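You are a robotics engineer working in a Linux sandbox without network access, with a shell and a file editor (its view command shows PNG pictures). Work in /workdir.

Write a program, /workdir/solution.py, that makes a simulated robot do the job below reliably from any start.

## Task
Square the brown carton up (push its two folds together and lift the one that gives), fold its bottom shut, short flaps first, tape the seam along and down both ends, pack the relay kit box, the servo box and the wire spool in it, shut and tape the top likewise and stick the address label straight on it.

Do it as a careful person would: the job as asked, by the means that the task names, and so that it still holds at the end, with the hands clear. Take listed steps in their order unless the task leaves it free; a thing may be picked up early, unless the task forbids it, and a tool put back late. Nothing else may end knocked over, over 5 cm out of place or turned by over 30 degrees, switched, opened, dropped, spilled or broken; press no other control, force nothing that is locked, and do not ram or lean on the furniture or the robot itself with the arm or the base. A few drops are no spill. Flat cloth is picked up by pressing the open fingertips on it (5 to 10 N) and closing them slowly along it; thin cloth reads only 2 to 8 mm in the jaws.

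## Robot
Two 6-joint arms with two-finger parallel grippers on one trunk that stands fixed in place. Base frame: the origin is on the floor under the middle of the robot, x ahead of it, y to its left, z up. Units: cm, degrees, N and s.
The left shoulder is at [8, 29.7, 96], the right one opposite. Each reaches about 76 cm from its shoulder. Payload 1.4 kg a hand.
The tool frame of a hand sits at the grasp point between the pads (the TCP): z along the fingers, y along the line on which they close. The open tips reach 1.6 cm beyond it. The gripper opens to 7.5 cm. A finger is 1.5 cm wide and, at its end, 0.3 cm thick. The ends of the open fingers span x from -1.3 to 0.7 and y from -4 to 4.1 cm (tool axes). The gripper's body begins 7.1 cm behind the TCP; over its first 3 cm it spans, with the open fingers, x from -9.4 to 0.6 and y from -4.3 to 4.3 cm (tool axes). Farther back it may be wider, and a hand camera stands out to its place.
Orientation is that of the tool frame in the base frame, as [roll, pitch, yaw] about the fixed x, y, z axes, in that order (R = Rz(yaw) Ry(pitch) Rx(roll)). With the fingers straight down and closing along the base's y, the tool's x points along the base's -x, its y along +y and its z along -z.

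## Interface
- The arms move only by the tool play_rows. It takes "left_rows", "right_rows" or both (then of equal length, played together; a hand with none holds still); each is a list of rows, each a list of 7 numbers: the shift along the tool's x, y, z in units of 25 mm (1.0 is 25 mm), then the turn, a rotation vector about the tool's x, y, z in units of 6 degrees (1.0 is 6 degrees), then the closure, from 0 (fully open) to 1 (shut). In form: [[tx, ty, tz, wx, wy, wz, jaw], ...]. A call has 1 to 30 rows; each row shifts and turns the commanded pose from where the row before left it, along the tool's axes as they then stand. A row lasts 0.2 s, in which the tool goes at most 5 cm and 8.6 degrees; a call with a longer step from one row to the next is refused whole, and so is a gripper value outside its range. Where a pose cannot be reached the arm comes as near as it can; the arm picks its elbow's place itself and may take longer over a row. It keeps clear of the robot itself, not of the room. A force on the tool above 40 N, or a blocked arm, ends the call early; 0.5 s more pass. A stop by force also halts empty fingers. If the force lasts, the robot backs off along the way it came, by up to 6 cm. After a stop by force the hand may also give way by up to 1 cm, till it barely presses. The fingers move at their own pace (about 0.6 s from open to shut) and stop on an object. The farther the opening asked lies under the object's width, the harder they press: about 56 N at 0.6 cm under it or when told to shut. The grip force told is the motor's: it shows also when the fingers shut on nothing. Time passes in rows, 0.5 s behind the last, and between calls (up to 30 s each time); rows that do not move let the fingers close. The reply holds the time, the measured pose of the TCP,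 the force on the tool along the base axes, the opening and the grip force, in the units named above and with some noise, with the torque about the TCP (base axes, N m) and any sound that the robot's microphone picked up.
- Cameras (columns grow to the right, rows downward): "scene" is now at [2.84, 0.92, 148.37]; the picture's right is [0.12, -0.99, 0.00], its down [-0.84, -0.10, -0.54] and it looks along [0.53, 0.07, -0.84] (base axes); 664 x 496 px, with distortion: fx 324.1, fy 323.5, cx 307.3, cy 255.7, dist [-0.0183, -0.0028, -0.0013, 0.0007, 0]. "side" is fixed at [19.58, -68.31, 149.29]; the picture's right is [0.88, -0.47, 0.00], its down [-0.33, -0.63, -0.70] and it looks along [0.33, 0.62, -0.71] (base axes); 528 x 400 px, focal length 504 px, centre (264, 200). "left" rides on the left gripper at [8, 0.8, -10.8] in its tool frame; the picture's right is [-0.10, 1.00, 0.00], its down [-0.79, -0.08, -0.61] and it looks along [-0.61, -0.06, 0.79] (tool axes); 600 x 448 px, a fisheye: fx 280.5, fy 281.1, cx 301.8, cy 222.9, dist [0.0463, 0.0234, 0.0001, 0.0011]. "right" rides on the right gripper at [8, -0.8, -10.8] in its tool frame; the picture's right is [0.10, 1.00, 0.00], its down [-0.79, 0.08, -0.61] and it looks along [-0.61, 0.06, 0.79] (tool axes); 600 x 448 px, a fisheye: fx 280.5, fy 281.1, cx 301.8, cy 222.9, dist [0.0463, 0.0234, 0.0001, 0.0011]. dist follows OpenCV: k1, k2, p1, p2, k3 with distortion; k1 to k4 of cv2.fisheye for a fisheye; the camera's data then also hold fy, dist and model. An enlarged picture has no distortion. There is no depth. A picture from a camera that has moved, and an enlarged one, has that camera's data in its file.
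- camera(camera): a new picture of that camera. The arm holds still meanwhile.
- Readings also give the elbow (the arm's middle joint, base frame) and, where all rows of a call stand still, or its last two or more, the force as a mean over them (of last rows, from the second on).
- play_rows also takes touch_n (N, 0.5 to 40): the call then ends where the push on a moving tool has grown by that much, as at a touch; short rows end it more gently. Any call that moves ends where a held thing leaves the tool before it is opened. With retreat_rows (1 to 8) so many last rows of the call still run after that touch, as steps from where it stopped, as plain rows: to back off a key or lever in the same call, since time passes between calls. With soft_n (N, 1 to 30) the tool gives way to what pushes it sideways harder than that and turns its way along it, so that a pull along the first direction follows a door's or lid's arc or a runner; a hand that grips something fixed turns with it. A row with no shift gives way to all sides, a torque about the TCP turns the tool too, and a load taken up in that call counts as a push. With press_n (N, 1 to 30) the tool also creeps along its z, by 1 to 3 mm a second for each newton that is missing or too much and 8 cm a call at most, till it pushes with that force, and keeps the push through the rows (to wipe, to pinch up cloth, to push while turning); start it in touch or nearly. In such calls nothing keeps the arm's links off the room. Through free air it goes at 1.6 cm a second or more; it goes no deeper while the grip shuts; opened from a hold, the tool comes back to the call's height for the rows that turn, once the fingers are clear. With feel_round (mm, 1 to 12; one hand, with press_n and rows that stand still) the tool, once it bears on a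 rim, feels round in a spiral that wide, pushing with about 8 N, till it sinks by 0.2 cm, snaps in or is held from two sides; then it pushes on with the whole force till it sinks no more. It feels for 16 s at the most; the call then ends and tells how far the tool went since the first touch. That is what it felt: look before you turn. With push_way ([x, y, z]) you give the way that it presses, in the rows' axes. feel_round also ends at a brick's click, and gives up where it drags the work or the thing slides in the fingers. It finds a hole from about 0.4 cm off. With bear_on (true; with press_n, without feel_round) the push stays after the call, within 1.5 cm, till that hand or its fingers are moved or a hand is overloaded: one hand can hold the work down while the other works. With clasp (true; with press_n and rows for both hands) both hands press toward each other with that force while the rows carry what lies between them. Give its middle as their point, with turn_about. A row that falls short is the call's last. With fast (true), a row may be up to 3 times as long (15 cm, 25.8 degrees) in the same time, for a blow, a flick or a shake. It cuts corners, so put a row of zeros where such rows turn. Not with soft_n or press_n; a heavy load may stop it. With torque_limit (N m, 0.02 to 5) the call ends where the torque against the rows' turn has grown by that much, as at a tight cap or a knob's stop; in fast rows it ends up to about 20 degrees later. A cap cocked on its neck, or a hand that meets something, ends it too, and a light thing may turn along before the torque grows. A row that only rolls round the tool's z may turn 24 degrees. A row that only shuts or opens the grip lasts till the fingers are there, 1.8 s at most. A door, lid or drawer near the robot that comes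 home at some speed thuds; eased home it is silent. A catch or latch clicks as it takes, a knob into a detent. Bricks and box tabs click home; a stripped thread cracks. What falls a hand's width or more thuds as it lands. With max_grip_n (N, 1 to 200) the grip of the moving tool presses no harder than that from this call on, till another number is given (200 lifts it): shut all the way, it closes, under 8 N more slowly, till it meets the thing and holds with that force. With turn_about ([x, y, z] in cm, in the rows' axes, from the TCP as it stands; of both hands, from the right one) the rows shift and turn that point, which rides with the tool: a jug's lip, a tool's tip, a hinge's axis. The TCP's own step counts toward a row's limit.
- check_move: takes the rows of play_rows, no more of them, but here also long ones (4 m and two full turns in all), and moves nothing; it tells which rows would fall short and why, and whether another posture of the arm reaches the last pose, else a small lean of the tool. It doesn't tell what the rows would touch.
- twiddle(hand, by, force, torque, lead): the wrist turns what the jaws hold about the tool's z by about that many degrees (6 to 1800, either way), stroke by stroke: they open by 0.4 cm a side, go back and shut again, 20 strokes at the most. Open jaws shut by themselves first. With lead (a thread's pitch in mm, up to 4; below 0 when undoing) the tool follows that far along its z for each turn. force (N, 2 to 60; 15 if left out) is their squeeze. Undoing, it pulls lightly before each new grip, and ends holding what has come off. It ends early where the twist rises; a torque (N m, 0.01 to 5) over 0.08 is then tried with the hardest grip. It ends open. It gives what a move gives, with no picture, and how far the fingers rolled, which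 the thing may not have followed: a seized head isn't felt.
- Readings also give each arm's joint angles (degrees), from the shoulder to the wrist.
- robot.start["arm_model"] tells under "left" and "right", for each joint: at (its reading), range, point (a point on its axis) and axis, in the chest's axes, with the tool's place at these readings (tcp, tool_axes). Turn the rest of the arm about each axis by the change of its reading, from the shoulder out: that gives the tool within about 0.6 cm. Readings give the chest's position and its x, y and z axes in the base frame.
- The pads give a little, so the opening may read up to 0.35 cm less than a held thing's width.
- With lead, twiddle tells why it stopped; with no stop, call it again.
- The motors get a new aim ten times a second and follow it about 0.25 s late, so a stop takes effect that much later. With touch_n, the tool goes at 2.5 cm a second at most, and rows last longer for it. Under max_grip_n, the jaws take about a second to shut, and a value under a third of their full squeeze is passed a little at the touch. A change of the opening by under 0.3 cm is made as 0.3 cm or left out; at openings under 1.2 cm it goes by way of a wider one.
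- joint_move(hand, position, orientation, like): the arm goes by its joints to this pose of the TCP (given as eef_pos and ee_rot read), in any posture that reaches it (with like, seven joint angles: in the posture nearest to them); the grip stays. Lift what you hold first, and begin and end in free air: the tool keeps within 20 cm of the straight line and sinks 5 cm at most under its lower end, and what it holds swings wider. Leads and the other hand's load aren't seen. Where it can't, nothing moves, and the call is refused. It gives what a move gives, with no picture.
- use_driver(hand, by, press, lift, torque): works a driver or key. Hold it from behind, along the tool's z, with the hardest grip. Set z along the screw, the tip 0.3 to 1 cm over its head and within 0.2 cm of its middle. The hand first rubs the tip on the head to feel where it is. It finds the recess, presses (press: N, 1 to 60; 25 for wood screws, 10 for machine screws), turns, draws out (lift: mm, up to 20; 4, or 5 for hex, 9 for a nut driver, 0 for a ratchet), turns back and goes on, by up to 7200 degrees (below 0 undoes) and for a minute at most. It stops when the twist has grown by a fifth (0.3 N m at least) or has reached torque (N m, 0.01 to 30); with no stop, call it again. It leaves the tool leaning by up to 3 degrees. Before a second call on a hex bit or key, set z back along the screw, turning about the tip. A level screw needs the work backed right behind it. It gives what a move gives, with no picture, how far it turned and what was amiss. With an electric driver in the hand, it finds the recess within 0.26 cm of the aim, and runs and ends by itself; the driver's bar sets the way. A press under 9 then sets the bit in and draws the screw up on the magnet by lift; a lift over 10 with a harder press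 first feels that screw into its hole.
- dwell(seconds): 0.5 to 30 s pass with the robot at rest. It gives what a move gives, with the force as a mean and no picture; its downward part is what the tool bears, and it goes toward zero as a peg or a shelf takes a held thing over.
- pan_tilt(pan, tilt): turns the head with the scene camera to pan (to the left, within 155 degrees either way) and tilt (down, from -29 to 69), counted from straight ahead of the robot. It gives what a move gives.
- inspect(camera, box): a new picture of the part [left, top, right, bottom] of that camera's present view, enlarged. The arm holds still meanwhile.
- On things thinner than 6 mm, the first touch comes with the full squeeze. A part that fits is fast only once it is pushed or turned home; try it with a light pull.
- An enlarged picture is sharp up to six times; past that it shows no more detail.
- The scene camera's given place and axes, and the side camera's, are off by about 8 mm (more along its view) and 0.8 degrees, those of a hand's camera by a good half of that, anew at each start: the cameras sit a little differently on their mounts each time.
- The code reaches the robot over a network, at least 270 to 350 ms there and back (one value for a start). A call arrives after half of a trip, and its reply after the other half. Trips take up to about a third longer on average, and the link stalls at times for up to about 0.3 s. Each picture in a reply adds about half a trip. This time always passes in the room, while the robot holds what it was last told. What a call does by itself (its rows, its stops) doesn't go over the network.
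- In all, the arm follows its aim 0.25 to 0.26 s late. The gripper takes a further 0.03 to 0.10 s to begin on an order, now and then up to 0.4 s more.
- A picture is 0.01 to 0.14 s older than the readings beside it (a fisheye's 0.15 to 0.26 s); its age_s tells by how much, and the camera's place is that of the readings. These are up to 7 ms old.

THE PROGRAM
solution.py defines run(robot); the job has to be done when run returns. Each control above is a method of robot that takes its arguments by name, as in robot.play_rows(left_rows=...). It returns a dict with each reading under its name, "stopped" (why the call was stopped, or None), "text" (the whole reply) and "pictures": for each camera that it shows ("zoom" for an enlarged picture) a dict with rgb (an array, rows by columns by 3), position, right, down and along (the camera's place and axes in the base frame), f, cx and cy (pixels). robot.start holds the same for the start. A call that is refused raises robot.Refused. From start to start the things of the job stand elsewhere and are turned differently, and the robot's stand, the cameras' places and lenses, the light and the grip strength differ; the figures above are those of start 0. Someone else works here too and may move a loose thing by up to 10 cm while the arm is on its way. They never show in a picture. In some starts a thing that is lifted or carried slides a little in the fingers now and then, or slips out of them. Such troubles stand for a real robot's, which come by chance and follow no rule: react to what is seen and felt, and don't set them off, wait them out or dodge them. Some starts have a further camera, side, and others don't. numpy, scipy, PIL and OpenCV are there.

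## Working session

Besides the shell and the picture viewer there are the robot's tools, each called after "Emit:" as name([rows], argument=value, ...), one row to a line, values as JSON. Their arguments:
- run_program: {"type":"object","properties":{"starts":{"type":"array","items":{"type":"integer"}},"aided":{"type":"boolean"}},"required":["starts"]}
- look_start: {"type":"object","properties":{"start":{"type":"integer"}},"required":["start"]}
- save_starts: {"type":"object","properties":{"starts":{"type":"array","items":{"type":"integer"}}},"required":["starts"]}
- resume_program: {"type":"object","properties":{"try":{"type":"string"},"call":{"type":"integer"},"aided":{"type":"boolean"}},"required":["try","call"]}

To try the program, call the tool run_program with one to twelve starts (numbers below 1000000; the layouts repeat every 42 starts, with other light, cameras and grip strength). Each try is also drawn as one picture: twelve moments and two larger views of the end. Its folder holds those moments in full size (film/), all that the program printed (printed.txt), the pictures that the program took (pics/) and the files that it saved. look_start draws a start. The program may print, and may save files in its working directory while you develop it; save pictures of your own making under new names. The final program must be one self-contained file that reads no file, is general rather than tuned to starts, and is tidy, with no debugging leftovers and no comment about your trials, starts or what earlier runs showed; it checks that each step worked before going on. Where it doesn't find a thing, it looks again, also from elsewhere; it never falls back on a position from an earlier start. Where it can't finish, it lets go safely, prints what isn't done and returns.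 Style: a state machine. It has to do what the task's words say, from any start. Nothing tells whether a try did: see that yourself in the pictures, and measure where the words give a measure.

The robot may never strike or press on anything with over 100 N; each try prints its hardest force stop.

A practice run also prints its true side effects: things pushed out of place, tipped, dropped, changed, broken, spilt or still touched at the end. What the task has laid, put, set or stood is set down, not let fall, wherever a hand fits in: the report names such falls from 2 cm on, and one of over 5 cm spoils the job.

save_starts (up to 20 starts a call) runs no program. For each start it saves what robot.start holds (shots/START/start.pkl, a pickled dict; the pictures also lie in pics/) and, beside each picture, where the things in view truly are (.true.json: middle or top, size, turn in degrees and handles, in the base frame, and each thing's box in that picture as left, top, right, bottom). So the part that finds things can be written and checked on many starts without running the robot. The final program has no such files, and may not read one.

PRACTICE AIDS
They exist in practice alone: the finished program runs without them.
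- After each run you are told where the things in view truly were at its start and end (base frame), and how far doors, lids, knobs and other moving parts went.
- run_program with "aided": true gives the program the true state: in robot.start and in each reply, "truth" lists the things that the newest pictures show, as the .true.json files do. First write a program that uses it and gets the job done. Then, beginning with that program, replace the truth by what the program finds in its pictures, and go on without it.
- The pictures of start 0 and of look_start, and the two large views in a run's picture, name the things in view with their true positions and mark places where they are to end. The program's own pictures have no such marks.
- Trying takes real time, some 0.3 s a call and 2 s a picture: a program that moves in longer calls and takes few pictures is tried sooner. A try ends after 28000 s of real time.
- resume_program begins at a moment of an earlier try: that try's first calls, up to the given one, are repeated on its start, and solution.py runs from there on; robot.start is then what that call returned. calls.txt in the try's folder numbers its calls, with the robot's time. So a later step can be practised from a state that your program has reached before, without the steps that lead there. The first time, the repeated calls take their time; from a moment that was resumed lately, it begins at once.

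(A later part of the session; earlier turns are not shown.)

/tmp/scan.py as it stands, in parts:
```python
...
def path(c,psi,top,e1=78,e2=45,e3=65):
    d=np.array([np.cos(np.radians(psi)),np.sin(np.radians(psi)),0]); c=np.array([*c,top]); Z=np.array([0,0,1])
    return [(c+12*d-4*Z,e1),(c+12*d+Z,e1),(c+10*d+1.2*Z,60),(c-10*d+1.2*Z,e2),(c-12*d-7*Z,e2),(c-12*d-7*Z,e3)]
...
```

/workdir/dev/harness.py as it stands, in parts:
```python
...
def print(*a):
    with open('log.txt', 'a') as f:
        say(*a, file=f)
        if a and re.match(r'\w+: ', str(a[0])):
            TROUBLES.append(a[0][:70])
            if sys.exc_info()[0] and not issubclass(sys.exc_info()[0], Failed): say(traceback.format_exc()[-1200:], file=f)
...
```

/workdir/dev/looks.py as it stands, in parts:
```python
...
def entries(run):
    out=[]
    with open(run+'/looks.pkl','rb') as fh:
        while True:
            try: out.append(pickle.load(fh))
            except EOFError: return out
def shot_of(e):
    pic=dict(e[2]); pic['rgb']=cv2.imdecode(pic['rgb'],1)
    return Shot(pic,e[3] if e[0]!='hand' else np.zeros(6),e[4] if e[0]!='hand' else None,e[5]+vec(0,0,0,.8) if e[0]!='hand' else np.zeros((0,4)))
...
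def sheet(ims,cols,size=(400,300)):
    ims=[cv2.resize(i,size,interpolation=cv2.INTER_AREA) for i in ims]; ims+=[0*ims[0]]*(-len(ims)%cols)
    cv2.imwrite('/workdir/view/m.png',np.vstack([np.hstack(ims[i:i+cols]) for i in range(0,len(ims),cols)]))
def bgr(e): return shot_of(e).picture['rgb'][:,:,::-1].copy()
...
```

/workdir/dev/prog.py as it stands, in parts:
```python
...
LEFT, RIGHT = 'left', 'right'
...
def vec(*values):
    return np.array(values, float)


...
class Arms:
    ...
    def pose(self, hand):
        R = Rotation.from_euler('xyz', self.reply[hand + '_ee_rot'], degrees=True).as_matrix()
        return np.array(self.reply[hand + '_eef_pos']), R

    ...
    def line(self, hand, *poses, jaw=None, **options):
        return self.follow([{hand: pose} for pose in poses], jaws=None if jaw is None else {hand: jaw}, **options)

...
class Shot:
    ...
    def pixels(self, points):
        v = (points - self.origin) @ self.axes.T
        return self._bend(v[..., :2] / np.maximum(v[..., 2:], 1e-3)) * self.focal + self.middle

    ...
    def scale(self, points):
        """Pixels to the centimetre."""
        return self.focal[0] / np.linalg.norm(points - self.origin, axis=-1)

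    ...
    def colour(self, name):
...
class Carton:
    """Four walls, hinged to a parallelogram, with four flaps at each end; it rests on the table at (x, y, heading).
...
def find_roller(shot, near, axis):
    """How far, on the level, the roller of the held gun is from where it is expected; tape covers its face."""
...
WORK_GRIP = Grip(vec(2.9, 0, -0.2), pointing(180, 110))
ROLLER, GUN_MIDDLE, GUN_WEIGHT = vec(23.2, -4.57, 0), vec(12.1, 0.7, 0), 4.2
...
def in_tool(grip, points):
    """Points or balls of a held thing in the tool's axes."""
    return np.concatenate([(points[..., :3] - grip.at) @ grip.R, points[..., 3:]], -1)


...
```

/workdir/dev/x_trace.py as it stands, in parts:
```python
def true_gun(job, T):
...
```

```bash
cd /workdir && for s in 0 4 6; do echo == $s; cat runs/061_start$s/tape.txt | cut -c1-70 | head -42; done
```

```text
== 0
@176 go 15.5 5.0 e92 [0. 0.] sd0.1 m[14.9 -0.3  5.2]
@184 go 15.0 -5.5 e92 [0. 0.] sd0.2 m[14.4 -0.4 -5.7]
@185 go 14.0 -5.5 e92 [0. 0.] sd0.3 m[13.6 -0.1 -5.7]
@186 go 12.0 -5.5 e92 [-7.  0.] sd0.3 m[10.6 -0.2 -5.7]
@187 go 10.6 -1.0 e92 [-7.  0.] sd0.3 m[10.3  0.2 -1.3]
@188 go 15.0 -5.5 e92 [0. 0.] sd0.3 m[14.4 -0.1 -5.3]
@189 go 14.0 -5.5 e92 [0. 0.] sd0.3 m[13.6  0.  -5.7]
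@190 go 12.0 -5.5 e92 [-10.   0.] sd0.4 m[10.2 -0.2 -5.7]
@191 go 10.2 -1.0 e92 [-10.   0.] sd0.4 m[ 9.2 -0.1 -1.5]
@227 go 15.5 5.0 e92 [0. 0.] sd0.1 m[14.8 -0.3  5.3]
@233 go 15.0 -5.5 e92 [0. 0.] sd0.3 m[14.4 -0.4 -5.7]
@234 go 14.0 -5.5 e92 [0. 0.] sd0.3 m[13.5 -0.1 -5.6]
@235 go 12.0 -5.5 e92 [-7.  0.] sd0.4 m[10.5 -0.2 -5.6]  rip
@236 go 10.5 -1.0 e92 [-7.  0.] sd0.3 m[10.2  0.2 -1.4]  rip
@237 go 10.2 -0.6 e92 [-4.4  0. ] sd0.2 m[10.3  0.3 -0.7]  rip
@238 go 10.2 -0.2 e92 [-3.8  0. ] sd0.1 m[10.2  0.4 -0.3]
@239 go 10.2 0.2 e92 [-3.2  0. ] sd-0.0 m[8.5 0.2 0.5]
@240 go 8.2 0.5 e90 [ 0. -7.] sd0.2 m[ 6.5 -0.7  0.2]  rip
@241 go 7.0 0.2 e86 [ 0. -8.] sd0.3 m[ 6.1 -0.1  0.1]
@243 go 5.0 0.1 e82 [ 0. -8.] sd-1.4 m[ 4.9 -1.3  0. ]  rip
@244 go 3.0 0.0 e78 [ 0. -8.] sd-1.5 m[ 3.4 -1.5 -0.1]  rip
@248 go 1.0 -0.1 e67 [ 0. -8.] sd-1.4 m[ 1.4 -1.7 -0.1]  rip
@249 go -1.0 -0.1 e57 [ 0. -8.] sd-1.4 m[-0.3 -1.8 -0.2]  rip
@250 go -3.0 -0.2 e47 [ 0. -8.] sd-1.2 m[-2.1 -2.2 -0.2]  rip
@251 go -5.0 -0.2 e37 [ 0. -8.] sd-1.0 m[-4.  -2.1 -0.1]  rip
@252 go -7.0 -0.1 e27 [ 0. -8.] sd-0.9 m[-6.3 -1.8 -0.1]  rip, rip
@253 go -8.0 -0.1 e27 [ 0. -8.] sd-1.1 m[-7.6 -1.2 -0.1]  rip
@254 go -8.5 -0.1 e27 [ 0. -8.] sd-1.2 m[-8.2 -1.2 -0.1]
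@255 go -9.0 -0.1 e27 [ 0. -8.] sd-1.4 m[-8.8 -1.2 -0.1]
@256 go -9.5 -0.1 e27 [ 0. -8.] sd-1.5 m[-9.2 -1.3 -0.1]  rip
@257 go -10.0 -0.1 e27 [ 0. -7.] sd-1.6 m[-9.9 -1.3 -0.1]
@258 go -10.5 -0.1 e27 [ 0. -7.] sd-1.6 m[-10.4  -1.4  -0.1]
@259 go -11.0 -0.1 e27 [ 0. -7.] sd-1.9 m[-12.8  -0.9  -2. ]
@260 go -12.8 -2.7 e27 [0. 0.] sd-1.8 m[-12.9  -1.9  -3.1]
@261 go -12.0 -2.9 e27 [7. 0.] sd-1.5 m[-11.3  -2.5  -2.9]  rip
@262 go -11.3 -7.3 e27 [7. 0.] sd-1.4 m[-11.   -1.9  -7.5]  rip
@263 go -11.3 -7.3 e40 [5. 0.] sd-1.4 m[-11.1  -1.5  -7.2]
@264 go -11.3 -7.3 e48 [5. 0.] sd-1.5 m[-11.3  -1.4  -7.2]  snap
@265 go -16.0 -1.0 e56 [0. 0.] sd-1.7 m[-15.9  -1.3  -0.9]
@266 go -16.0 6.0 e56 [0. 0.] sd-1.8 m[-16.2  -1.3   6.2]
== 4
@163 go 15.5 5.0 e92 [0. 0.] sd0.1 m[15.1 -0.2  5.2]
@171 go 15.0 -5.5 e92 [0. 0.] sd0.9 m[14.5  0.3 -5.5]
@172 go 14.0 -5.5 e92 [0. 0.] sd0.9 m[13.7  0.7 -5.6]
@173 go 12.0 -5.5 e92 [-7.  0.] sd0.9 m[11.1  0.7 -5.5]
@174 go 11.1 -1.0 e92 [-7.  0.] sd0.9 m[10.5  0.9 -1.3]  rip
@175 go 10.5 -0.6 e92 [-4.4  0. ] sd0.7 m[10.6  1.  -0.6]  rip
@176 go 10.5 -0.2 e92 [-3.8  0. ] sd0.6 m[10.9  1.  -0.4]
@177 go 10.5 0.2 e92 [-3.2  0. ] sd0.5 m[11.1  1.1  0.3]
@178 go 10.5 0.6 e92 [-2.6  0. ] sd0.4 m[10.5  1.1  0.9]
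@179 go 10.5 1.0 e92 [-2.5  0. ] sd0.3 m[10.1  0.8  1.2]
@180 go 10.5 1.4 e92 [-2.5  0. ] sd0.6 m[ 8.  -0.1  1.5]
@181 go 8.0 1.5 e90 [ 0. -7.] sd0.9 m[ 6.9 -0.1  1.1]  rip
@182 go 7.0 1.1 e86 [ 0. -8.] sd0.9 m[6.2 0.6 1. ]  rip
@184 go 5.0 1.0 e82 [ 0. -8.] sd0.8 m[5.4 1.  0.9]
@185 go 3.0 0.9 e78 [ 0. -8.] sd0.7 m[3.4 0.8 0.8]  rip
@189 go 1.0 0.8 e67 [ 0. -8.] sd0.8 m[1.6 0.6 0.7]  rip
@190 go -1.0 0.7 e57 [ 0. -8.] sd0.9 m[-0.3  0.3  0.6]  rip
@191 go -3.0 0.6 e47 [ 0. -8.] sd1.2 m[-2.1  0.   0.5]  rip
@192 go -5.0 0.5 e37 [ 0. -8.] sd1.4 m[-4.   0.2  0.4]  rip, rip
@193 go -7.0 0.4 e27 [ 0. -8.] sd1.3 m[-6.3  0.7  0.3]  rip
@194 go -8.0 0.3 e27 [ 0. -8.] sd1.2 m[-7.5  1.2  0.3]  rip
@195 go -8.5 0.3 e27 [ 0. -8.] sd1.0 m[-8.4  1.3  0.4]
@196 go -9.0 0.3 e27 [ 0. -8.] sd0.8 m[-8.9  1.2  0.4]
@197 go -9.5 0.3 e27 [ 0. -8.] sd0.6 m[-9.4  1.1  0.4]  rip
@198 go -10.0 0.3 e27 [ 0. -7.] sd0.5 m[-10.    1.    0.4]
@199 go -10.5 0.3 e27 [ 0. -7.] sd0.5 m[-10.4   0.9   0.4]
@200 go -11.0 0.3 e27 [ 0. -7.] sd0.2 m[-13.    1.5  -1.7]
@201 go -12.8 -2.3 e27 [0. 0.] sd0.3 m[-13.1   0.3  -2.7]
@202 go -12.0 -2.5 e27 [7. 0.] sd0.6 m[-11.4  -0.2  -2.4]  rip
@203 go -11.4 -6.9 e27 [7. 0.] sd0.8 m[-11.2   0.2  -7. ]  rip
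@204 go -11.4 -6.9 e40 [5. 0.] sd0.8 m[-10.9   0.7  -6.6]
@205 go -11.4 -6.9 e48 [5. 0.] sd0.7 m[-11.1   0.9  -6.6]  snap
@206 go -16.0 -1.0 e56 [0. 0.] sd0.6 m[-15.9   1.2  -0.7]
@207 go -16.0 6.0 e56 [0. 0.] sd0.4 m[-16.1   1.1   6.4]
@489 go 15.5 5.0 e92 [0. 0.] sd0.3 m[14.8 -0.9  4.8]
@497 go 15.0 -5.5 e92 [0. 0.] sd0.7 m[14.3 -1.1 -5.7]
@498 go 14.0 -5.5 e92 [0. 0.] sd0.9 m[13.3 -0.7 -6.2]
@499 go 12.0 -5.5 e92 [-7.  0.] sd1.0 m[11.1 -0.4 -6.2]
@500 go 11.1 -1.0 e92 [-7.  0.] sd1.0 m[11.   0.1 -1.9]
@501 go 15.0 -5.5 e92 [0. 0.] sd1.1 m[13.8 -0.3 -6. ]
@502 go 14.0 -5.5 e92 [0. 0.] sd1.1 m[13.2 -0.  -6. ]
@503 go 12.0 -5.5 e92 [-10.   0.] sd1.2 m[10.6 -0.2 -6.3]
== 6
@209 go 15.5 5.0 e92 [0. 0.] sd0.1 m[14.9 -0.2  5.1]
@217 go 15.0 -5.5 e92 [0. 0.] sd-0.5 m[14.1 -1.  -5.7]
@218 go 14.0 -5.5 e92 [0. 0.] sd-0.5 m[13.4 -0.7 -5.6]
@219 go 12.0 -5.5 e92 [-7.  0.] sd-0.4 m[ 9.8 -0.9 -5.6]  rip
@220 go 9.8 -1.0 e92 [-7.  0.] sd-0.5 m[ 9.2 -0.6 -1.4]  rip, rip
@221 go 9.2 -0.6 e92 [-4.4  0. ] sd-0.5 m[ 9.4 -0.5 -1. ]
@222 go 9.2 -0.2 e92 [-3.8  0. ] sd-0.6 m[ 9.8 -0.5 -0.5]
@223 go 9.2 0.2 e92 [-3.2  0. ] sd-0.7 m[ 9.3 -0.4  0.3]  rip
@224 go 9.2 0.6 e92 [-2.6  0. ] sd-0.7 m[ 7.1 -0.6  1. ]
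@225 go 7.1 1.0 e90 [ 0. -7.] sd-0.6 m[ 5.8 -1.1  0.7]  rip
@226 go 7.0 0.7 e86 [ 0. -8.] sd-0.5 m[ 5.7 -0.7  0.5]
@228 go 5.0 0.5 e82 [ 0. -8.] sd-0.9 m[ 5.3 -0.8  0.3]
@229 go 3.0 0.3 e78 [ 0. -8.] sd-0.9 m[ 3.6 -0.9  0.1]  rip
@233 go 1.0 0.1 e67 [ 0. -8.] sd-0.8 m[ 1.3 -1.1 -0.2]  rip, rip
@234 go -1.0 -0.2 e57 [ 0. -8.] sd-0.7 m[-0.3 -1.3 -0.4]  rip
@235 go -3.0 -0.4 e47 [ 0. -8.] sd-0.5 m[-2.1 -1.4 -0.5]  rip
@236 go -5.0 -0.5 e37 [ 0. -8.] sd-0.4 m[-4.2 -1.3 -0.6]  rip
@237 go -7.0 -0.6 e27 [ 0. -8.] sd-0.4 m[-6.5 -0.8 -0.7]  rip, rip
@238 go -8.0 -0.7 e27 [ 0. -8.] sd-0.5 m[-7.5 -0.5 -0.7]
@239 go -8.5 -0.7 e27 [ 0. -8.] sd-0.7 m[-8.2 -0.5 -0.7]
@240 go -9.0 -0.7 e27 [ 0. -8.] sd-0.8 m[-8.8 -0.5 -0.7]
@241 go -9.5 -0.7 e27 [ 0. -8.] sd-0.9 m[-9.4 -0.7 -0.7]
@242 go -10.0 -0.7 e27 [ 0. -7.] sd-0.9 m[-9.6 -0.9 -0.7]  rip
@243 go -10.5 -0.7 e27 [ 0. -7.] sd-1.0 m[-10.2  -0.8  -0.6]
@244 go -11.0 -0.7 e27 [ 0. -7.] sd-1.1 m[-11.   -0.5  -0.7]
@245 go -11.5 -0.7 e27 [ 0. -7.] sd-1.5 m[-13.8   0.1  -3.1]
@246 go -13.4 -3.3 e27 [0. 0.] sd-1.3 m[-13.6  -1.4  -3.8]
@247 go -12.6 -3.5 e27 [7. 0.] sd-1.0 m[-11.4  -2.3  -3.2]  rip
@248 go -11.4 -7.9 e27 [7. 0.] sd-0.6 m[-10.4  -1.9  -7.6]  rip
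@249 go -11.4 -7.9 e40 [5. 0.] sd-0.6 m[-10.7  -1.   -7.8]
@250 go -11.4 -7.9 e48 [5. 0.] sd-0.7 m[-10.9  -0.7  -7.9]
@251 go -11.4 -7.9 e56 [5. 0.] sd-1.0 m[-11.4   0.1  -7.1]  snap
@252 go -16.0 -1.0 e56 [0. 0.] sd-1.1 m[-16.3  -0.7  -1. ]
@253 go -16.0 6.0 e56 [0. 0.] sd-1.2 m[-16.4  -0.7   6.1]
@521 go 15.5 5.0 e92 [0. 0.] sd0.1 m[15.1 -0.3  4.7]
@529 go 15.0 -5.5 e92 [0. 0.] sd0.2 m[14.4 -0.3 -5.4]
@530 go 14.0 -5.5 e92 [0. 0.] sd0.2 m[13.3 -0.1 -5.6]
@531 go 12.0 -5.5 e92 [-7.  0.] sd0.3 m[ 9.9 -0.1 -5.7]  rip, snap, ri
@532 go 9.9 -1.0 e92 [-7.  0.] sd0.1 m[ 9.7  0.4 -1.3]  snap, rip, rip
@533 go 9.7 -0.6 e92 [-4.4  0. ] sd0.0 m[ 9.8  0.3 -0.6]
@534 go 9.7 -0.2 e92 [-3.8  0. ] sd-0.1 m[ 9.6  0.4 -0.1]  rip
@535 go 9.7 0.2 e92 [-3.2  0. ] sd-0.2 m[9.4 0.1 0.3]
```

```bash
cd /workdir && for s in 0 4 6 12; do python3 dev/looks.py 061_$s | tr ' ' '\n' | grep 'tape\|check_label' | tr '\n' ' '; echo; done; cat dev/looks.py; cat src/e_things.py
```

```text
29:tape@178W 30:tape@179 31:tape@181 42:tape@228 43:tape@230 44:tape@242 45:tape@276 46:tape@277 
25:tape@165W 26:tape@166 27:tape@168 28:tape@183 29:tape@217 98:tape@490 99:tape@493W 100:tape@494 106:tape@528 107:tape@531W 108:tape@532 109:tape@550 
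34:tape@211W 35:tape@212 36:tape@214 37:tape@227 38:tape@266 101:tape@523W 102:tape@524 103:tape@526 104:tape@540 
25:tape@155W 26:tape@156 27:tape@158 28:tape@175 29:tape@214 88:tape@448W 89:tape@449 90:tape@451 91:tape@467 92:tape@504 130:check_label@652 
import sys,pickle,glob; sys.path[:0]=['/workdir/dev']
from prog import *
np.set_printoptions(precision=1,suppress=True,linewidth=200,legacy='1.25')
def entries(run):
    out=[]
    with open(run+'/looks.pkl','rb') as fh:
        while True:
            try: out.append(pickle.load(fh))
            except EOFError: return out
def shot_of(e):
    pic=dict(e[2]); pic['rgb']=cv2.imdecode(pic['rgb'],1)
    return Shot(pic,e[3] if e[0]!='hand' else np.zeros(6),e[4] if e[0]!='hand' else None,e[5]+vec(0,0,0,.8) if e[0]!='hand' else np.zeros((0,4)))
def show(c): return '%s t%d c%.0f f%s' % (c.place, c.tilt, c.corner, c.flaps.round().astype(int))
def draw(im,shot,c,col=(0,255,0)):
    for P in c.points: cv2.polylines(im,[shot.pixels((P[[0,1,5,4]]+P[[2,3,7,6]])/2).round().astype(np.int32)],True,col,1)
def sheet(ims,cols,size=(400,300)):
    ims=[cv2.resize(i,size,interpolation=cv2.INTER_AREA) for i in ims]; ims+=[0*ims[0]]*(-len(ims)%cols)
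    cv2.imwrite('/workdir/view/m.png',np.vstack([np.hstack(ims[i:i+cols]) for i in range(0,len(ims),cols)]))
def bgr(e): return shot_of(e).picture['rgb'][:,:,::-1].copy()
if __name__=='__main__':
    ims=[]
    for a in sys.argv[1:]:
        if a.isdigit(): continue
        run,_,idx=a.partition(':'); E=entries(glob.glob('/workdir/runs/'+run.replace('_','_start'))[0])
        if not idx: print(run,' '.join('%d:%s@%d%s'%(k,e[1],e[10]['n'],{'zoom':'','scene':'W'}.get(e[0],'H')) for k,e in enumerate(E))); continue
        for k in eval('np.r_[%s]'%idx):
            e=E[k]; im=bgr(e); cv2.putText(im,'%d %s @%d'%(k,e[1],e[10]['n']),(5,28),0,1,(0,0,255),2); ims.append(im)
    cols=int(sys.argv[-1]) if sys.argv[-1].isdigit() else 3
    if ims: sheet(ims,cols,(1500//cols,1125//cols) if cols>2 else (664,496))
# ---------------------------------------------------------------- finding the things on the table

ITEMS = {'relay kit box': ('blue', vec(4.1, 2.6, 1.5)), 'servo box': ('yellow', vec(3.2, 2.3, 1.7)),
         'wire spool': ('red', vec(2.6, 2.6, 1.6))}     # colour and half sizes
SPOOL = 'wire spool'
LABEL = vec(5.7, 3.8, 0)
FEED_HEIGHT = 7.5
HANDLE, ROLL = vec(6.2, 1.0, 2.0), vec(12.9, 1.45, 0)   # the gun, from the middle of its handle, x toward the nose
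GUN_HEIGHT, ROLL_RADIUS = 2.9, 5.3


def best_of(fits, within):
    fits = [fit for fit in fits if fit[1] < within]
    return min(fits, key=lambda fit: fit[1])[0] if fits else None


def closed(mask, radius):
    return cv2.morphologyEx(mask.astype(np.uint8), cv2.MORPH_CLOSE, disc(radius)) > 0


def opened(mask, radius):
    return cv2.morphologyEx(mask.astype(np.uint8), cv2.MORPH_OPEN, disc(radius)) > 0


def item_shape(name, floor=0.0):
    half = ITEMS[name][1]
    return (cylinder(half[0], half[2]) if name == SPOOL else cuboid(half)) + (floor + half[2]) * Z


def find_item(shot, name, floor=0.0, within=0.45):
    mask = shot.colour(ITEMS[name][0])
    if name == SPOOL:
        body = opened(closed(mask | shot.colour('dark'), 1), 1)
        parts = ndimage.label(body)[0]
        mask = body & np.isin(parts, np.flatnonzero(np.bincount(parts[mask], minlength=1) > 10))
        for roll in shot.blobs(opened(shot.colour('tape'), 1), 60, 240):
            mask &= ~shot.inside(roll)
    fits = [shot.fit(blob, item_shape(name, floor), range(0, 180, 15)) for blob in shot.blobs(closed(mask, 2), 12, 400)[:6]]
    return best_of(fits, within)


def find_label(shot):
    """The label on its feeder, heading away from its free end."""
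    fits = []
    for feeder in shot.blobs(opened(shot.colour('dark'), 1), 110, 520):
        radius = 0.45 * shot.scale(np.r_[shot.ground(feeder).mean(0), TABLE])
        paper = opened(closed(shot.inside(feeder) & (shot.light > -0.35), radius), 2 * radius)
        for blob in shot.blobs(paper, 60, 120, TABLE + FEED_HEIGHT):
            place, misfit = shot.fit(blob, cuboid(LABEL, FEED_HEIGHT * Z), range(0, 180, 15))
            ends = [placed(cuboid(vec(5, 6, 3.75), vec(3.3, 0, 3.75)), place + vec(0, 0, a)) for a in (0, 180)]
            place[2] = wrap(place[2] + 180 * np.argmin([np.abs(shot.misfit(feeder, end)).mean() for end in ends]))
            fits.append((place, misfit))
    return best_of(fits, 0.45)


def find_gun(shot):
    """The tape gun lying on its side."""
    drum, grip = cylinder(ROLL_RADIUS, 2.4, ROLL + GUN_HEIGHT * Z), cuboid(HANDLE, GUN_HEIGHT * Z)
    fits = []
    for roll in shot.blobs(opened(shot.colour('tape'), 1), 80, 240):
        for handle in shot.blobs(opened(shot.colour('red'), 1), 20, 110):
            a, b = (shot.ground((blob.min(0) + blob.max(0)) / 2, TABLE + GUN_HEIGHT) for blob in (handle, roll))
            if 10 < np.linalg.norm(b - a) < 16:
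                fit = optimize.least_squares(
                    lambda place: np.r_[shot.misfit(roll, placed(drum, place)), shot.misfit(handle, placed(grip, place))],
                    np.r_[a, heading(b - a) - heading(ROLL)], loss='cauchy', f_scale=0.3)
                fits.append((fit.x, np.abs(fit.fun).mean()))
    return best_of(fits, 0.6)


def find_handle(shot, near):
    """The gun by its handle alone, at about a known heading."""
    fits = [shot.fit(blob, cuboid(HANDLE, GUN_HEIGHT * Z), [near[2]]) for blob in shot.blobs(opened(shot.colour('red'), 2), 20, 200)]
    return best_of(fits, 0.4)


def find_roller(shot, near, axis):
    """How far, on the level, the roller of the held gun is from where it is expected; tape covers its face."""
    face = unit(np.cross(axis, np.cross(shot.origin - near, axis)))
    below = unit((axis @ Z) * axis + (face @ Z) * face - Z)
    along, angle = (a[:, None] for a in grid(np.arange(-3.15, 3.2, 0.3), range(-40, 61, 20)))
    points = np.vstack([along * axis + 1.2 * (cos(angle) * face + sin(angle) * below), along[::6] * axis + 1.6 * below])
    weights = np.r_[np.where(np.abs(along[:, 0]) < 2.4, 1, -2), np.full(len(along[::6]), -1)]
    shifts = np.stack(grid(np.arange(-3, 3.1, 0.15), np.arange(-3, 3.1, 0.15), [0]), -1)
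    scores = shot.sample(shot.colour('tape'), near + shifts[:, None] + points) @ weights / (weights > 0).sum()
    scores -= 0.01 * np.linalg.norm(shifts, axis=1)
    return shifts[scores.argmax()] if scores.max() > 0.7 else None


def find_flat(shot):
    """The flat carton, heading from the fold that stays down to the fold that lifts."""
    mask = shot.colour('card')
    radius = shot.scale(np.r_[shot.ground(vec(shot.width, shot.height) / 2), TABLE])
    shape = Carton(vec(0, 0, 0), 90, 2).points.reshape(-1, 3) - TABLE * Z
    fits = [shot.fit(blob, shape, range(0, 180, 10)) for blob in shot.blobs(opened(closed(mask, 0.5 * radius), 1), 600, 1300)]
    place = best_of(fits, 0.8)
    if place is not None:
        x, y = grid(np.arange(1.5, 4.6, 0.15), np.r_[-11.5:-6:0.5, 6.5:12:0.5])
        slots = [shot.sample(shot.light, placed(np.stack([-x, y, 0 * x + 1], -1), place + vec(0, 0, a))) for a in (0, 180)]
        place[2] = wrap(place[2] + 180 * np.argmin([slot.reshape(-1, 22).min(0).mean() for slot in slots]))
    return place


def find_edge(shot, near, known):
    """The table's near edge as (x, y, heading across the table): the line that best parts table from floor."""
    x, y = grid(np.arange(-40, 40.1, 1), np.arange(-40, 40.1, 1))
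    points = np.stack([x + near[0], y + near[1], 0 * x + TABLE], -1)[np.hypot(x, y) < 40]
    points = points[shot.shows(points) & (shot.sample(known | ~shot.free, points, 0) == 0)]
    vote = np.where(shot.sample(shot.colour('table'), points, 0) > 0, 1.0, -1.0)
    best = []
    for course in heading(near) + np.arange(-50, 51, 1.0):
        depth = points @ rz(course)[:, 0]
        order = np.argsort(depth)
        before = -np.cumsum(vote[order])
        before[depth[order] > near @ rz(course)[:, 0]] = -np.inf
        best.append((before.max(), depth[order][before.argmax()], course))
    _, depth, course = max(best)
    return vec(depth * cos(course), depth * sin(course), course)


def find_leaflet(shot, edge, known):
    """The foot of the leaflet: the largest patch of print outside the `known` mask."""
    busy = cv2.morphologyEx(shot.light.astype(np.float32), cv2.MORPH_GRADIENT, np.ones((3, 3))) > 0.13
    radius = shot.scale(np.r_[shot.ground(vec(shot.width, shot.height) / 2), TABLE])
    paper = closed(shot.light > -0.3, radius)
    blobs = shot.blobs(opened(closed(busy & paper & shot.free & ~known, 3 * radius), 4 * radius), 700, 6000)
    if not blobs:
        return None
    local = shot.ground(blobs[0]) @ rz(edge[2])[:2, :2]
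    foot = local[local[:, 0] < local[:, 0].min() + 10]
    return np.r_[rz(edge[2])[:2, :2] @ (foot[:, 0].min(), (foot[:, 1].min() + foot[:, 1].max()) / 2), edge[2]]
```

```bash
cd /workdir && python3 dev/looks.py 061_0:45,46 061_4:29 061_6:38 061_12:29,92 3
```

```text
(no output)
```

View /workdir/view/m.png

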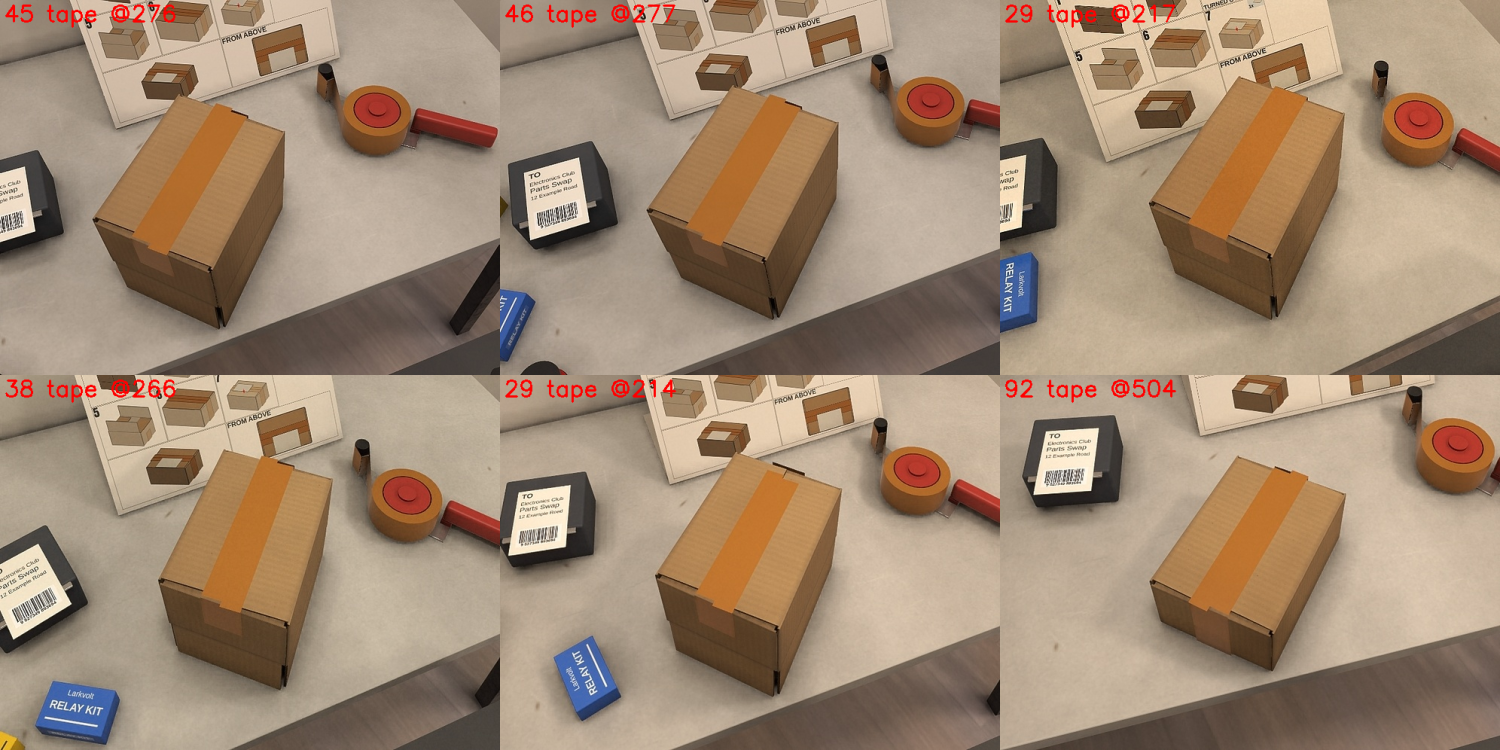

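```bash
cd /workdir && cat > dev/t_crop.py <<'E'
import sys; sys.path.insert(0,'/workdir/dev')
from looks import *
ims=[]
for a in sys.argv[1:]:
    run,k=a.split(':'); e=entries(glob.glob('/workdir/runs/'+run.replace('_','_start'))[0])[int(k)]
    s=shot_of(e); c=Carton(*e[8]); p=s.pixels(c.points[:4].reshape(-1,3)); m=(p.min(0)+p.max(0))/2; h=np.ptp(p,axis=0).max()/2+25
    im=cv2.getRectSubPix(bgr(e),(int(2*h),int(2*h)),(float(m[0]),float(m[1]))); ims.append(cv2.resize(im,(500,500),interpolation=cv2.INTER_CUBIC))
sheet(ims,3,(500,500))
E
python3 dev/t_crop.py 061_12:29 061_12:92 061_6:38
```

```text
(no output)
```

View /workdir/view/m.png

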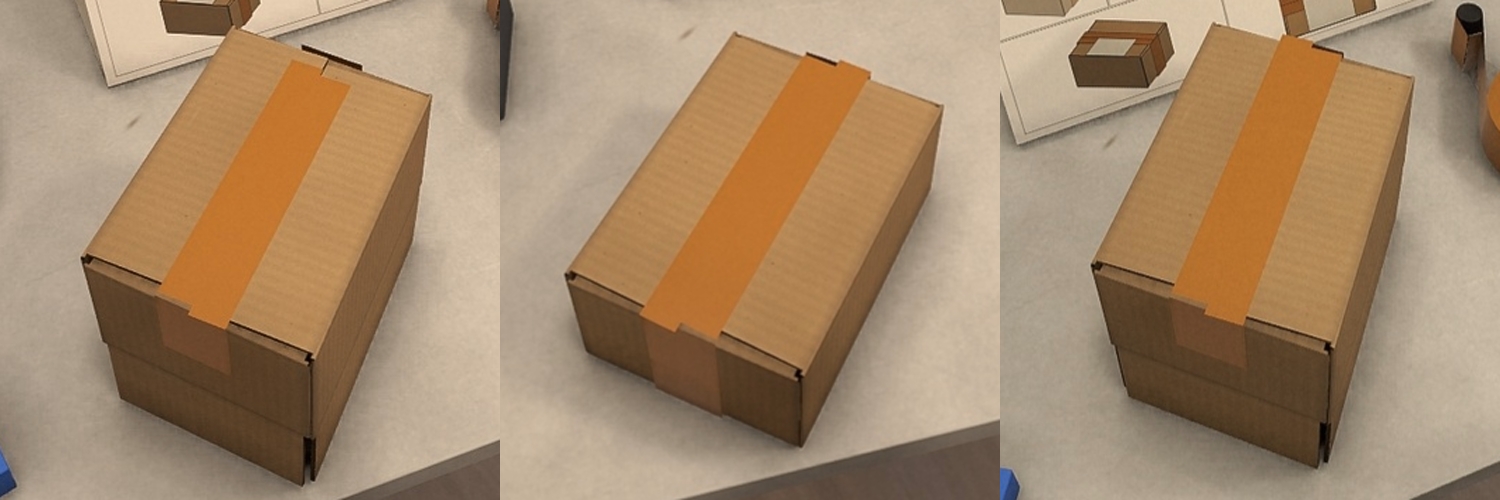

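```bash
cd /workdir && python3 dev/looks.py 061_0:30,44 061_4:26,100,108 061_12:26 3
```

```text
(no output)
```

View /workdir/view/m.png

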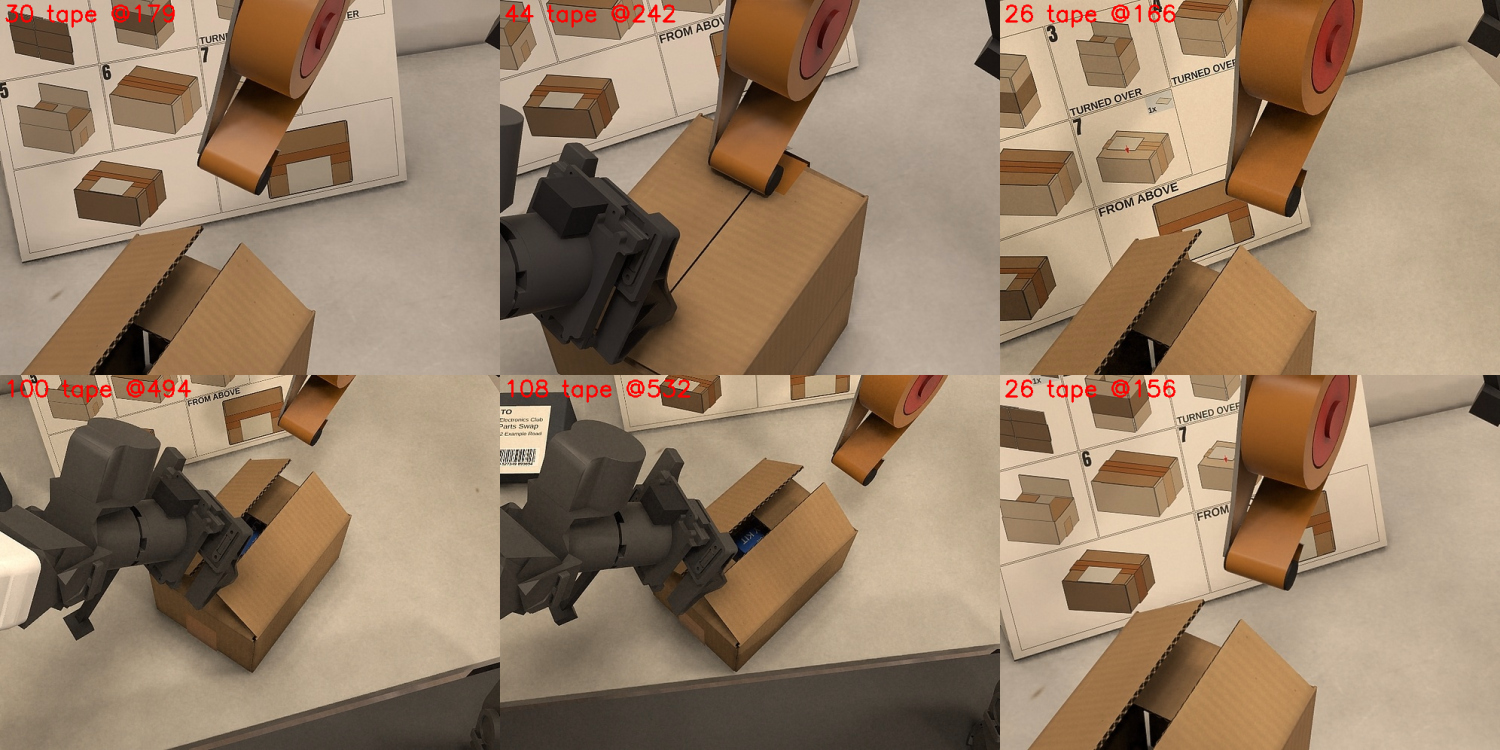

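```bash
cd /workdir && cat src/d_shot.py && cat dev/x_trace.py | head -40
```

```text
# ---------------------------------------------------------------- pictures

TABLE = 74.0                                            # height of the table top
CUBE = np.stack(grid((-1, 1), (-1, 1), (-1, 1)), -1)
DIRECTIONS = np.stack([cos(np.arange(0, 360, 7.5)), sin(np.arange(0, 360, 7.5))])


def cuboid(half, centre=(0, 0, 0)):
    return CUBE * half + centre


def cylinder(radius, half, centre=(0, 0, 0)):
    a, z = grid(range(0, 360, 10), (-half, half))
    return np.stack([radius * cos(a), radius * sin(a), z], -1) + centre


def placed(points, place):
    """Points of a thing that stands on the table at (x, y, heading)."""
    return points @ rz(place[2]).T + vec(place[0], place[1], TABLE)


def disc(radius):
    size = 2 * max(1, int(round(radius))) + 1
    return cv2.getStructuringElement(cv2.MORPH_ELLIPSE, (size, size))


class Shot:
    """A picture with its camera; colours are log ratios against the grey of the table."""

    def __init__(self, picture, mount=np.zeros(6), grey=None, arms=np.zeros((0, 4))):
        self.picture = picture
        self.height, self.width = picture['rgb'].shape[:2]
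        self.mounted(mount)
        self.focal, self.middle = vec(picture['f'], picture.get('fy', picture['f'])), vec(picture['cx'], picture['cy'])
        self.free = ~self.covered(arms)
        logs = np.log(cv2.GaussianBlur(picture['rgb'].astype(np.float32), (0, 0), 0.7) + 8)
        tones = np.stack([logs[..., 0] - logs[..., 1], logs[..., 2] - logs[..., 1], logs.mean(-1)], -1)
        if grey is None:
            some = tones[::4, ::4].reshape(-1, 3)
            some = some[(np.abs(some[:, 0] - 0.03) < 0.17) & (np.abs(some[:, 1] + 0.08) < 0.22)]
            grey = np.median(some[some[:, 2] >= np.median(some[:, 2])], 0)
        self.grey = grey
        self.red, self.blue, self.light = np.moveaxis(tones - grey, -1, 0)

    def mounted(self, mount):
        """Corrects the camera's given place by a shift and a turn in its own axes."""
        axes = np.array([self.picture[k] for k in ('right', 'down', 'along')], float)
        self.origin, self.axes = self.picture['position'] + mount[:3] @ axes, turn(mount[3:]).T @ axes
        return self

    def _bend(self, plane):
        model, k = self.picture.get('model'), self.picture.get('dist')
        r2 = (plane ** 2).sum(-1, keepdims=True)
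        if model == 'fisheye':
            angle = np.arctan(np.sqrt(r2))
            return plane * angle * np.polyval([*k[::-1], 1], angle ** 2) / np.maximum(np.sqrt(r2), 1e-9)
        if model == 'radial':
            r2, p = np.minimum(r2, 4), vec(k[3], k[2])
            return plane * (np.polyval([k[4], k[1], k[0], 1], r2) + 2 * (plane @ p)[..., None]) + r2 * p
        return plane

    def pixels(self, points):
        v = (points - self.origin) @ self.axes.T
        return self._bend(v[..., :2] / np.maximum(v[..., 2:], 1e-3)) * self.focal + self.middle

    def rays(self, pixels):
        plane = bent = (pixels - self.middle) / self.focal
        if self.picture.get('model') == 'fisheye':
            angle = radius = np.maximum(np.linalg.norm(bent, axis=-1, keepdims=True), 1e-9)
            for _ in range(12):
                angle = (angle + radius / np.polyval([*self.picture['dist'][::-1], 1], angle ** 2)) / 2
            plane = bent / radius * np.tan(np.minimum(angle, 1.5))
        else:
            for _ in range(5):
                plane = plane + bent - self._bend(plane)
        return unit(np.concatenate([plane, np.ones_like(plane[..., :1])], -1) @ self.axes)

    def shadow(self, points, z=TABLE):
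        """Where the lines of sight through the points meet the level z."""
        way = points - self.origin
        return (self.origin + way * (z - self.origin[2]) / np.minimum(way[..., 2:], -1e-3))[..., :2]

    def ground(self, pixels, z=TABLE):
        return self.shadow(self.origin + self.rays(pixels), z)

    def scale(self, points):
        """Pixels to the centimetre."""
        return self.focal[0] / np.linalg.norm(points - self.origin, axis=-1)

    def shows(self, points):
        pixels = self.pixels(points)
        return ((pixels > 1) & (pixels < (self.width - 2, self.height - 2))).all(-1)

    def sample(self, image, points, order=1):
        pixels = self.pixels(points)
        return ndimage.map_coordinates(image.astype(np.float32), [pixels[..., 1], pixels[..., 0]], order=order, mode='nearest')

    def inside(self, pixels):
        """The mask of the convex outline of some pixels."""
        hull = cv2.convexHull(np.clip(pixels, -3000, 3000).astype(np.int32))
        return cv2.fillConvexPoly(np.zeros((self.height, self.width), np.uint8), hull, 1) > 0

    def outline(self, boxes, margin=0.0):
        return np.any([self.inside(self.pixels(box.centre + (CUBE * (box.half + margin)) @ box.R.T)) for box in boxes], 0)

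    def hides(self, box, point):
        return box.distance(point + np.linspace(0, 1, 60)[:, None] * (self.origin - point)).min() < 4

    def covered(self, balls):
        mask = np.zeros((self.height, self.width), np.uint8)
        balls = balls[(balls[:, :3] - self.origin) @ self.axes[2] > 8]
        for pixel, radius in zip(self.pixels(balls[:, :3]), 1.15 * balls[:, 3] * self.scale(balls[:, :3])):
            cv2.circle(mask, (int(pixel[0]), int(pixel[1])), int(radius), 1, -1)
        return mask > 0

    def colour(self, name):
        r, b, light = self.red, self.blue, self.light
        if name == 'card':
            return (r > 0.07) & (r < 0.28) & (r - b > 0.25) & (b > -0.45) & (b < -0.8 * r) & (light < 0.1)
        if name == 'tape':
            return (r > 0.26) & (b < -0.4) & (b > -1.0) & (r < 0.6)
        if name == 'red':
            return (r > 0.42) & (b > -0.3 * r - 0.1)
        if name == 'yellow':
            return (b < -0.5) & (r < 0.23)
        if name == 'blue':
            return b - r > 0.5
        if name == 'dark':
            return (light < -0.7) & (r - b < 0.2)
        return (np.abs(r) < 0.08) & (np.abs(b) < 0.12) & (light > -0.35)

    def blobs(self, mask, least, most, z=TABLE):
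        """Outlines (in pixels) of the patches whose hulls cover so many square centimetres at the level z."""
        found = []
        for contour in cv2.findContours(mask.astype(np.uint8), cv2.RETR_EXTERNAL, cv2.CHAIN_APPROX_SIMPLE)[0]:
            if cv2.contourArea(contour) > 12:
                pixels = contour[:, 0].astype(float)
                ground = self.ground(pixels, z)
                size = cv2.contourArea(cv2.convexHull(ground.astype(np.float32)))
                if least < size < most and np.linalg.norm(ground.mean(0)) < 100:
                    found.append((size, pixels))
        return [pixels for _, pixels in sorted(found, key=lambda blob: -blob[0])]

    def misfit(self, outline, points):
        """By how much the points stand out beyond an outline, in each direction."""
        grown = 0.5 / self.scale(points.mean(0))
        return (self.shadow(points) @ DIRECTIONS).max(0) - (self.ground(outline) @ DIRECTIONS).max(0) - grown

    def fit(self, outline, shape, headings):
        """The place (x, y, heading) at which a convex shape has this outline, and the misfit left."""
        seen = (self.ground(outline) @ DIRECTIONS).max(0) + 0.5 / self.scale(np.r_[self.ground(outline).mean(0), TABLE])
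        middle = self.ground((outline.min(0) + outline.max(0)) / 2, TABLE + shape[:, 2].mean())

        def misfit(place):
            return (self.shadow(placed(shape, place)) @ DIRECTIONS).max(0) - seen

        starts = [np.r_[middle - (rz(a) @ shape.mean(0))[:2], a] for a in headings]
        best = optimize.least_squares(misfit, min(starts, key=lambda place: misfit(place).std()), loss='cauchy', f_scale=0.3)
        return best.x, float(np.abs(best.fun).mean())


def true_gun(job, T):
    t = T.get('red tape gun')
    if not t: return None
    H = np.array(t['handles'][0]); d = np.array(t['centre']) - H; G0 = job.arms.pose(RIGHT)[1] @ WORK_GRIP.R.T @ rz(-4)
    def res(v):
        G = turn(v) @ G0; hd = vec(cos(t['yaw']), sin(t['yaw']), 0)
        return np.r_[(G @ vec(9.4, 1.8, 0) - d) / .05, (G[2, 2] - cos(t['tilt'])) / .006, np.cross(hd, G[:, 0])[2] / .006, v / 10]
    G = turn(optimize.least_squares(res, np.zeros(3)).x) @ G0 @ rz(4)
    return H, G
_go = Stroke.go
def traced(s, x, z, e, push=(0, 0), step=0.5):
    n = len(JOB[0].robot.heard)
    r = _go(s, x, z, e, push, step)
    job = JOB[0]; heard = job.robot.heard[n:]
    reply = job.robot.robot.camera(camera='right'); job.robot.n += 1
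    T = {t['name']: t for t in reply.get('truth') or []}
    g = true_gun(job, T); tc = true_carton(T, s.carton, job.bottom_done)
    out = 'go %.1f %.1f e%d %s sd%.1f m%s' % (x, z, e, push, s.side, s.where())
    if g:
        G = s.carton.R.T @ g[1]
        out += ' T%s e%d y%d r%d' % ((g[0] + g[1] @ ROLLER - s.carton.on_top(0, 0)) @ s.carton.R, np.degrees(np.arctan2(-G[2, 0], G[2, 1])), heading(np.cross(Z, G[:, 2])), np.degrees(np.arcsin(G[2, 2])))
    if tc: out += ' c%s f%s' % (np.r_[((tc.centre - s.carton.centre) @ s.carton.R)[:2], tc.place[2] - s.carton.place[2]], tc.flaps[[0, 2]].round().astype(int))
    print(out, *heard)
    return r
Stroke.go = traced
JOB = []
def RESUMED(job): JOB.append(job)
```

```bash
cd /workdir && cat > dev/t_roller.py <<'E'
import sys; sys.path.insert(0,'/workdir/dev')
from looks import *
from builtins import print
from scipy import optimize
exec(open('/workdir/dev/x_trace.py').read().split('_go =')[0].replace('job.arms.pose(RIGHT)[1]','job'))
ims=[]
for run in sys.argv[1:]:
  for d in sorted(glob.glob('/workdir/runs/'+run.replace('_','_start'))):
    for k,e in enumerate(entries(d)):
        if e[1]!='tape' or e[0]!='zoom' or 'right' not in e[10]['held']: continue
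        s=shot_of(e); p,R=e[7]['right']; near=p+R@in_tool(WORK_GRIP,ROLLER); c=Carton(*e[8])
        if np.linalg.norm(s.pixels(near)-vec(s.width,s.height)/2)>70 or s.scale(near)<14: continue
        off=find_roller(s,near,R@WORK_GRIP.R[2]); g=true_gun(R,e[9])
        t=None if g is None else (g[0]+g[1]@ROLLER-near)@c.R
        print(d[-11:],k,'seen',None if off is None else off@c.R,'true',t)
        im=bgr(e); m=s.colour('tape'); im[~m]//=3
        for q,col in ((near,(0,255,0)),(None if off is None else near+off,(255,0,0))):
            if q is not None: cv2.line(im,*[tuple(int(v) for v in s.pixels(q+a*R@WORK_GRIP.R[2])) for a in (-2.4,2.4)],col,2)
        u=s.pixels(near); ims.append(cv2.getRectSubPix(im,(300,300),(float(u[0]),float(u[1]))))
sheet(ims[:24],6,(250,250))
E
python3 dev/t_roller.py '061_*'
```

```text
/061_start0 30 seen None true [0.9 2.1 0.9]
/061_start0 42 seen None true [1.  1.5 0.9]
/061_start0 44 seen [1.7 1.5 0. ] true [1.1 1.5 1.1]
061_start12 26 seen None true [ 1.  -0.2 -0.8]
061_start12 28 seen [ 0.5 -0.8  0. ] true [ 1.3 -0.1 -0.5]
061_start12 89 seen None true [ 1.2 -2.2 -0.6]
061_start12 91 seen [ 1.2 -1.4  0. ] true [ 1.4 -0.7 -0.4]
/061_start4 26 seen [ 0.4 -0.7  0. ] true [ 0.5 -0.8 -0.2]
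/061_start4 28 seen [ 0.6 -0.7  0. ] true [ 0.7 -0.8  0.2]
/061_start4 98 seen None true [ 0.7  4.3 -0.2]
/061_start4 106 seen [-0.3 -2.1  0. ] true [ 0.4 -1.5 -1. ]
/061_start4 109 seen [ 0.5 -1.3  0. ] true [ 0.9 -1.1 -0.6]
/061_start6 35 seen [1.  0.7 0. ] true [2.  0.8 0.4]
/061_start6 37 seen [2.2 1.  0. ] true [1.9 0.9 0.7]
/061_start6 102 seen None true [2.  1.  0.2]
/061_start6 104 seen [1.7 1.  0. ] true [1.8 0.9 0.6]
```

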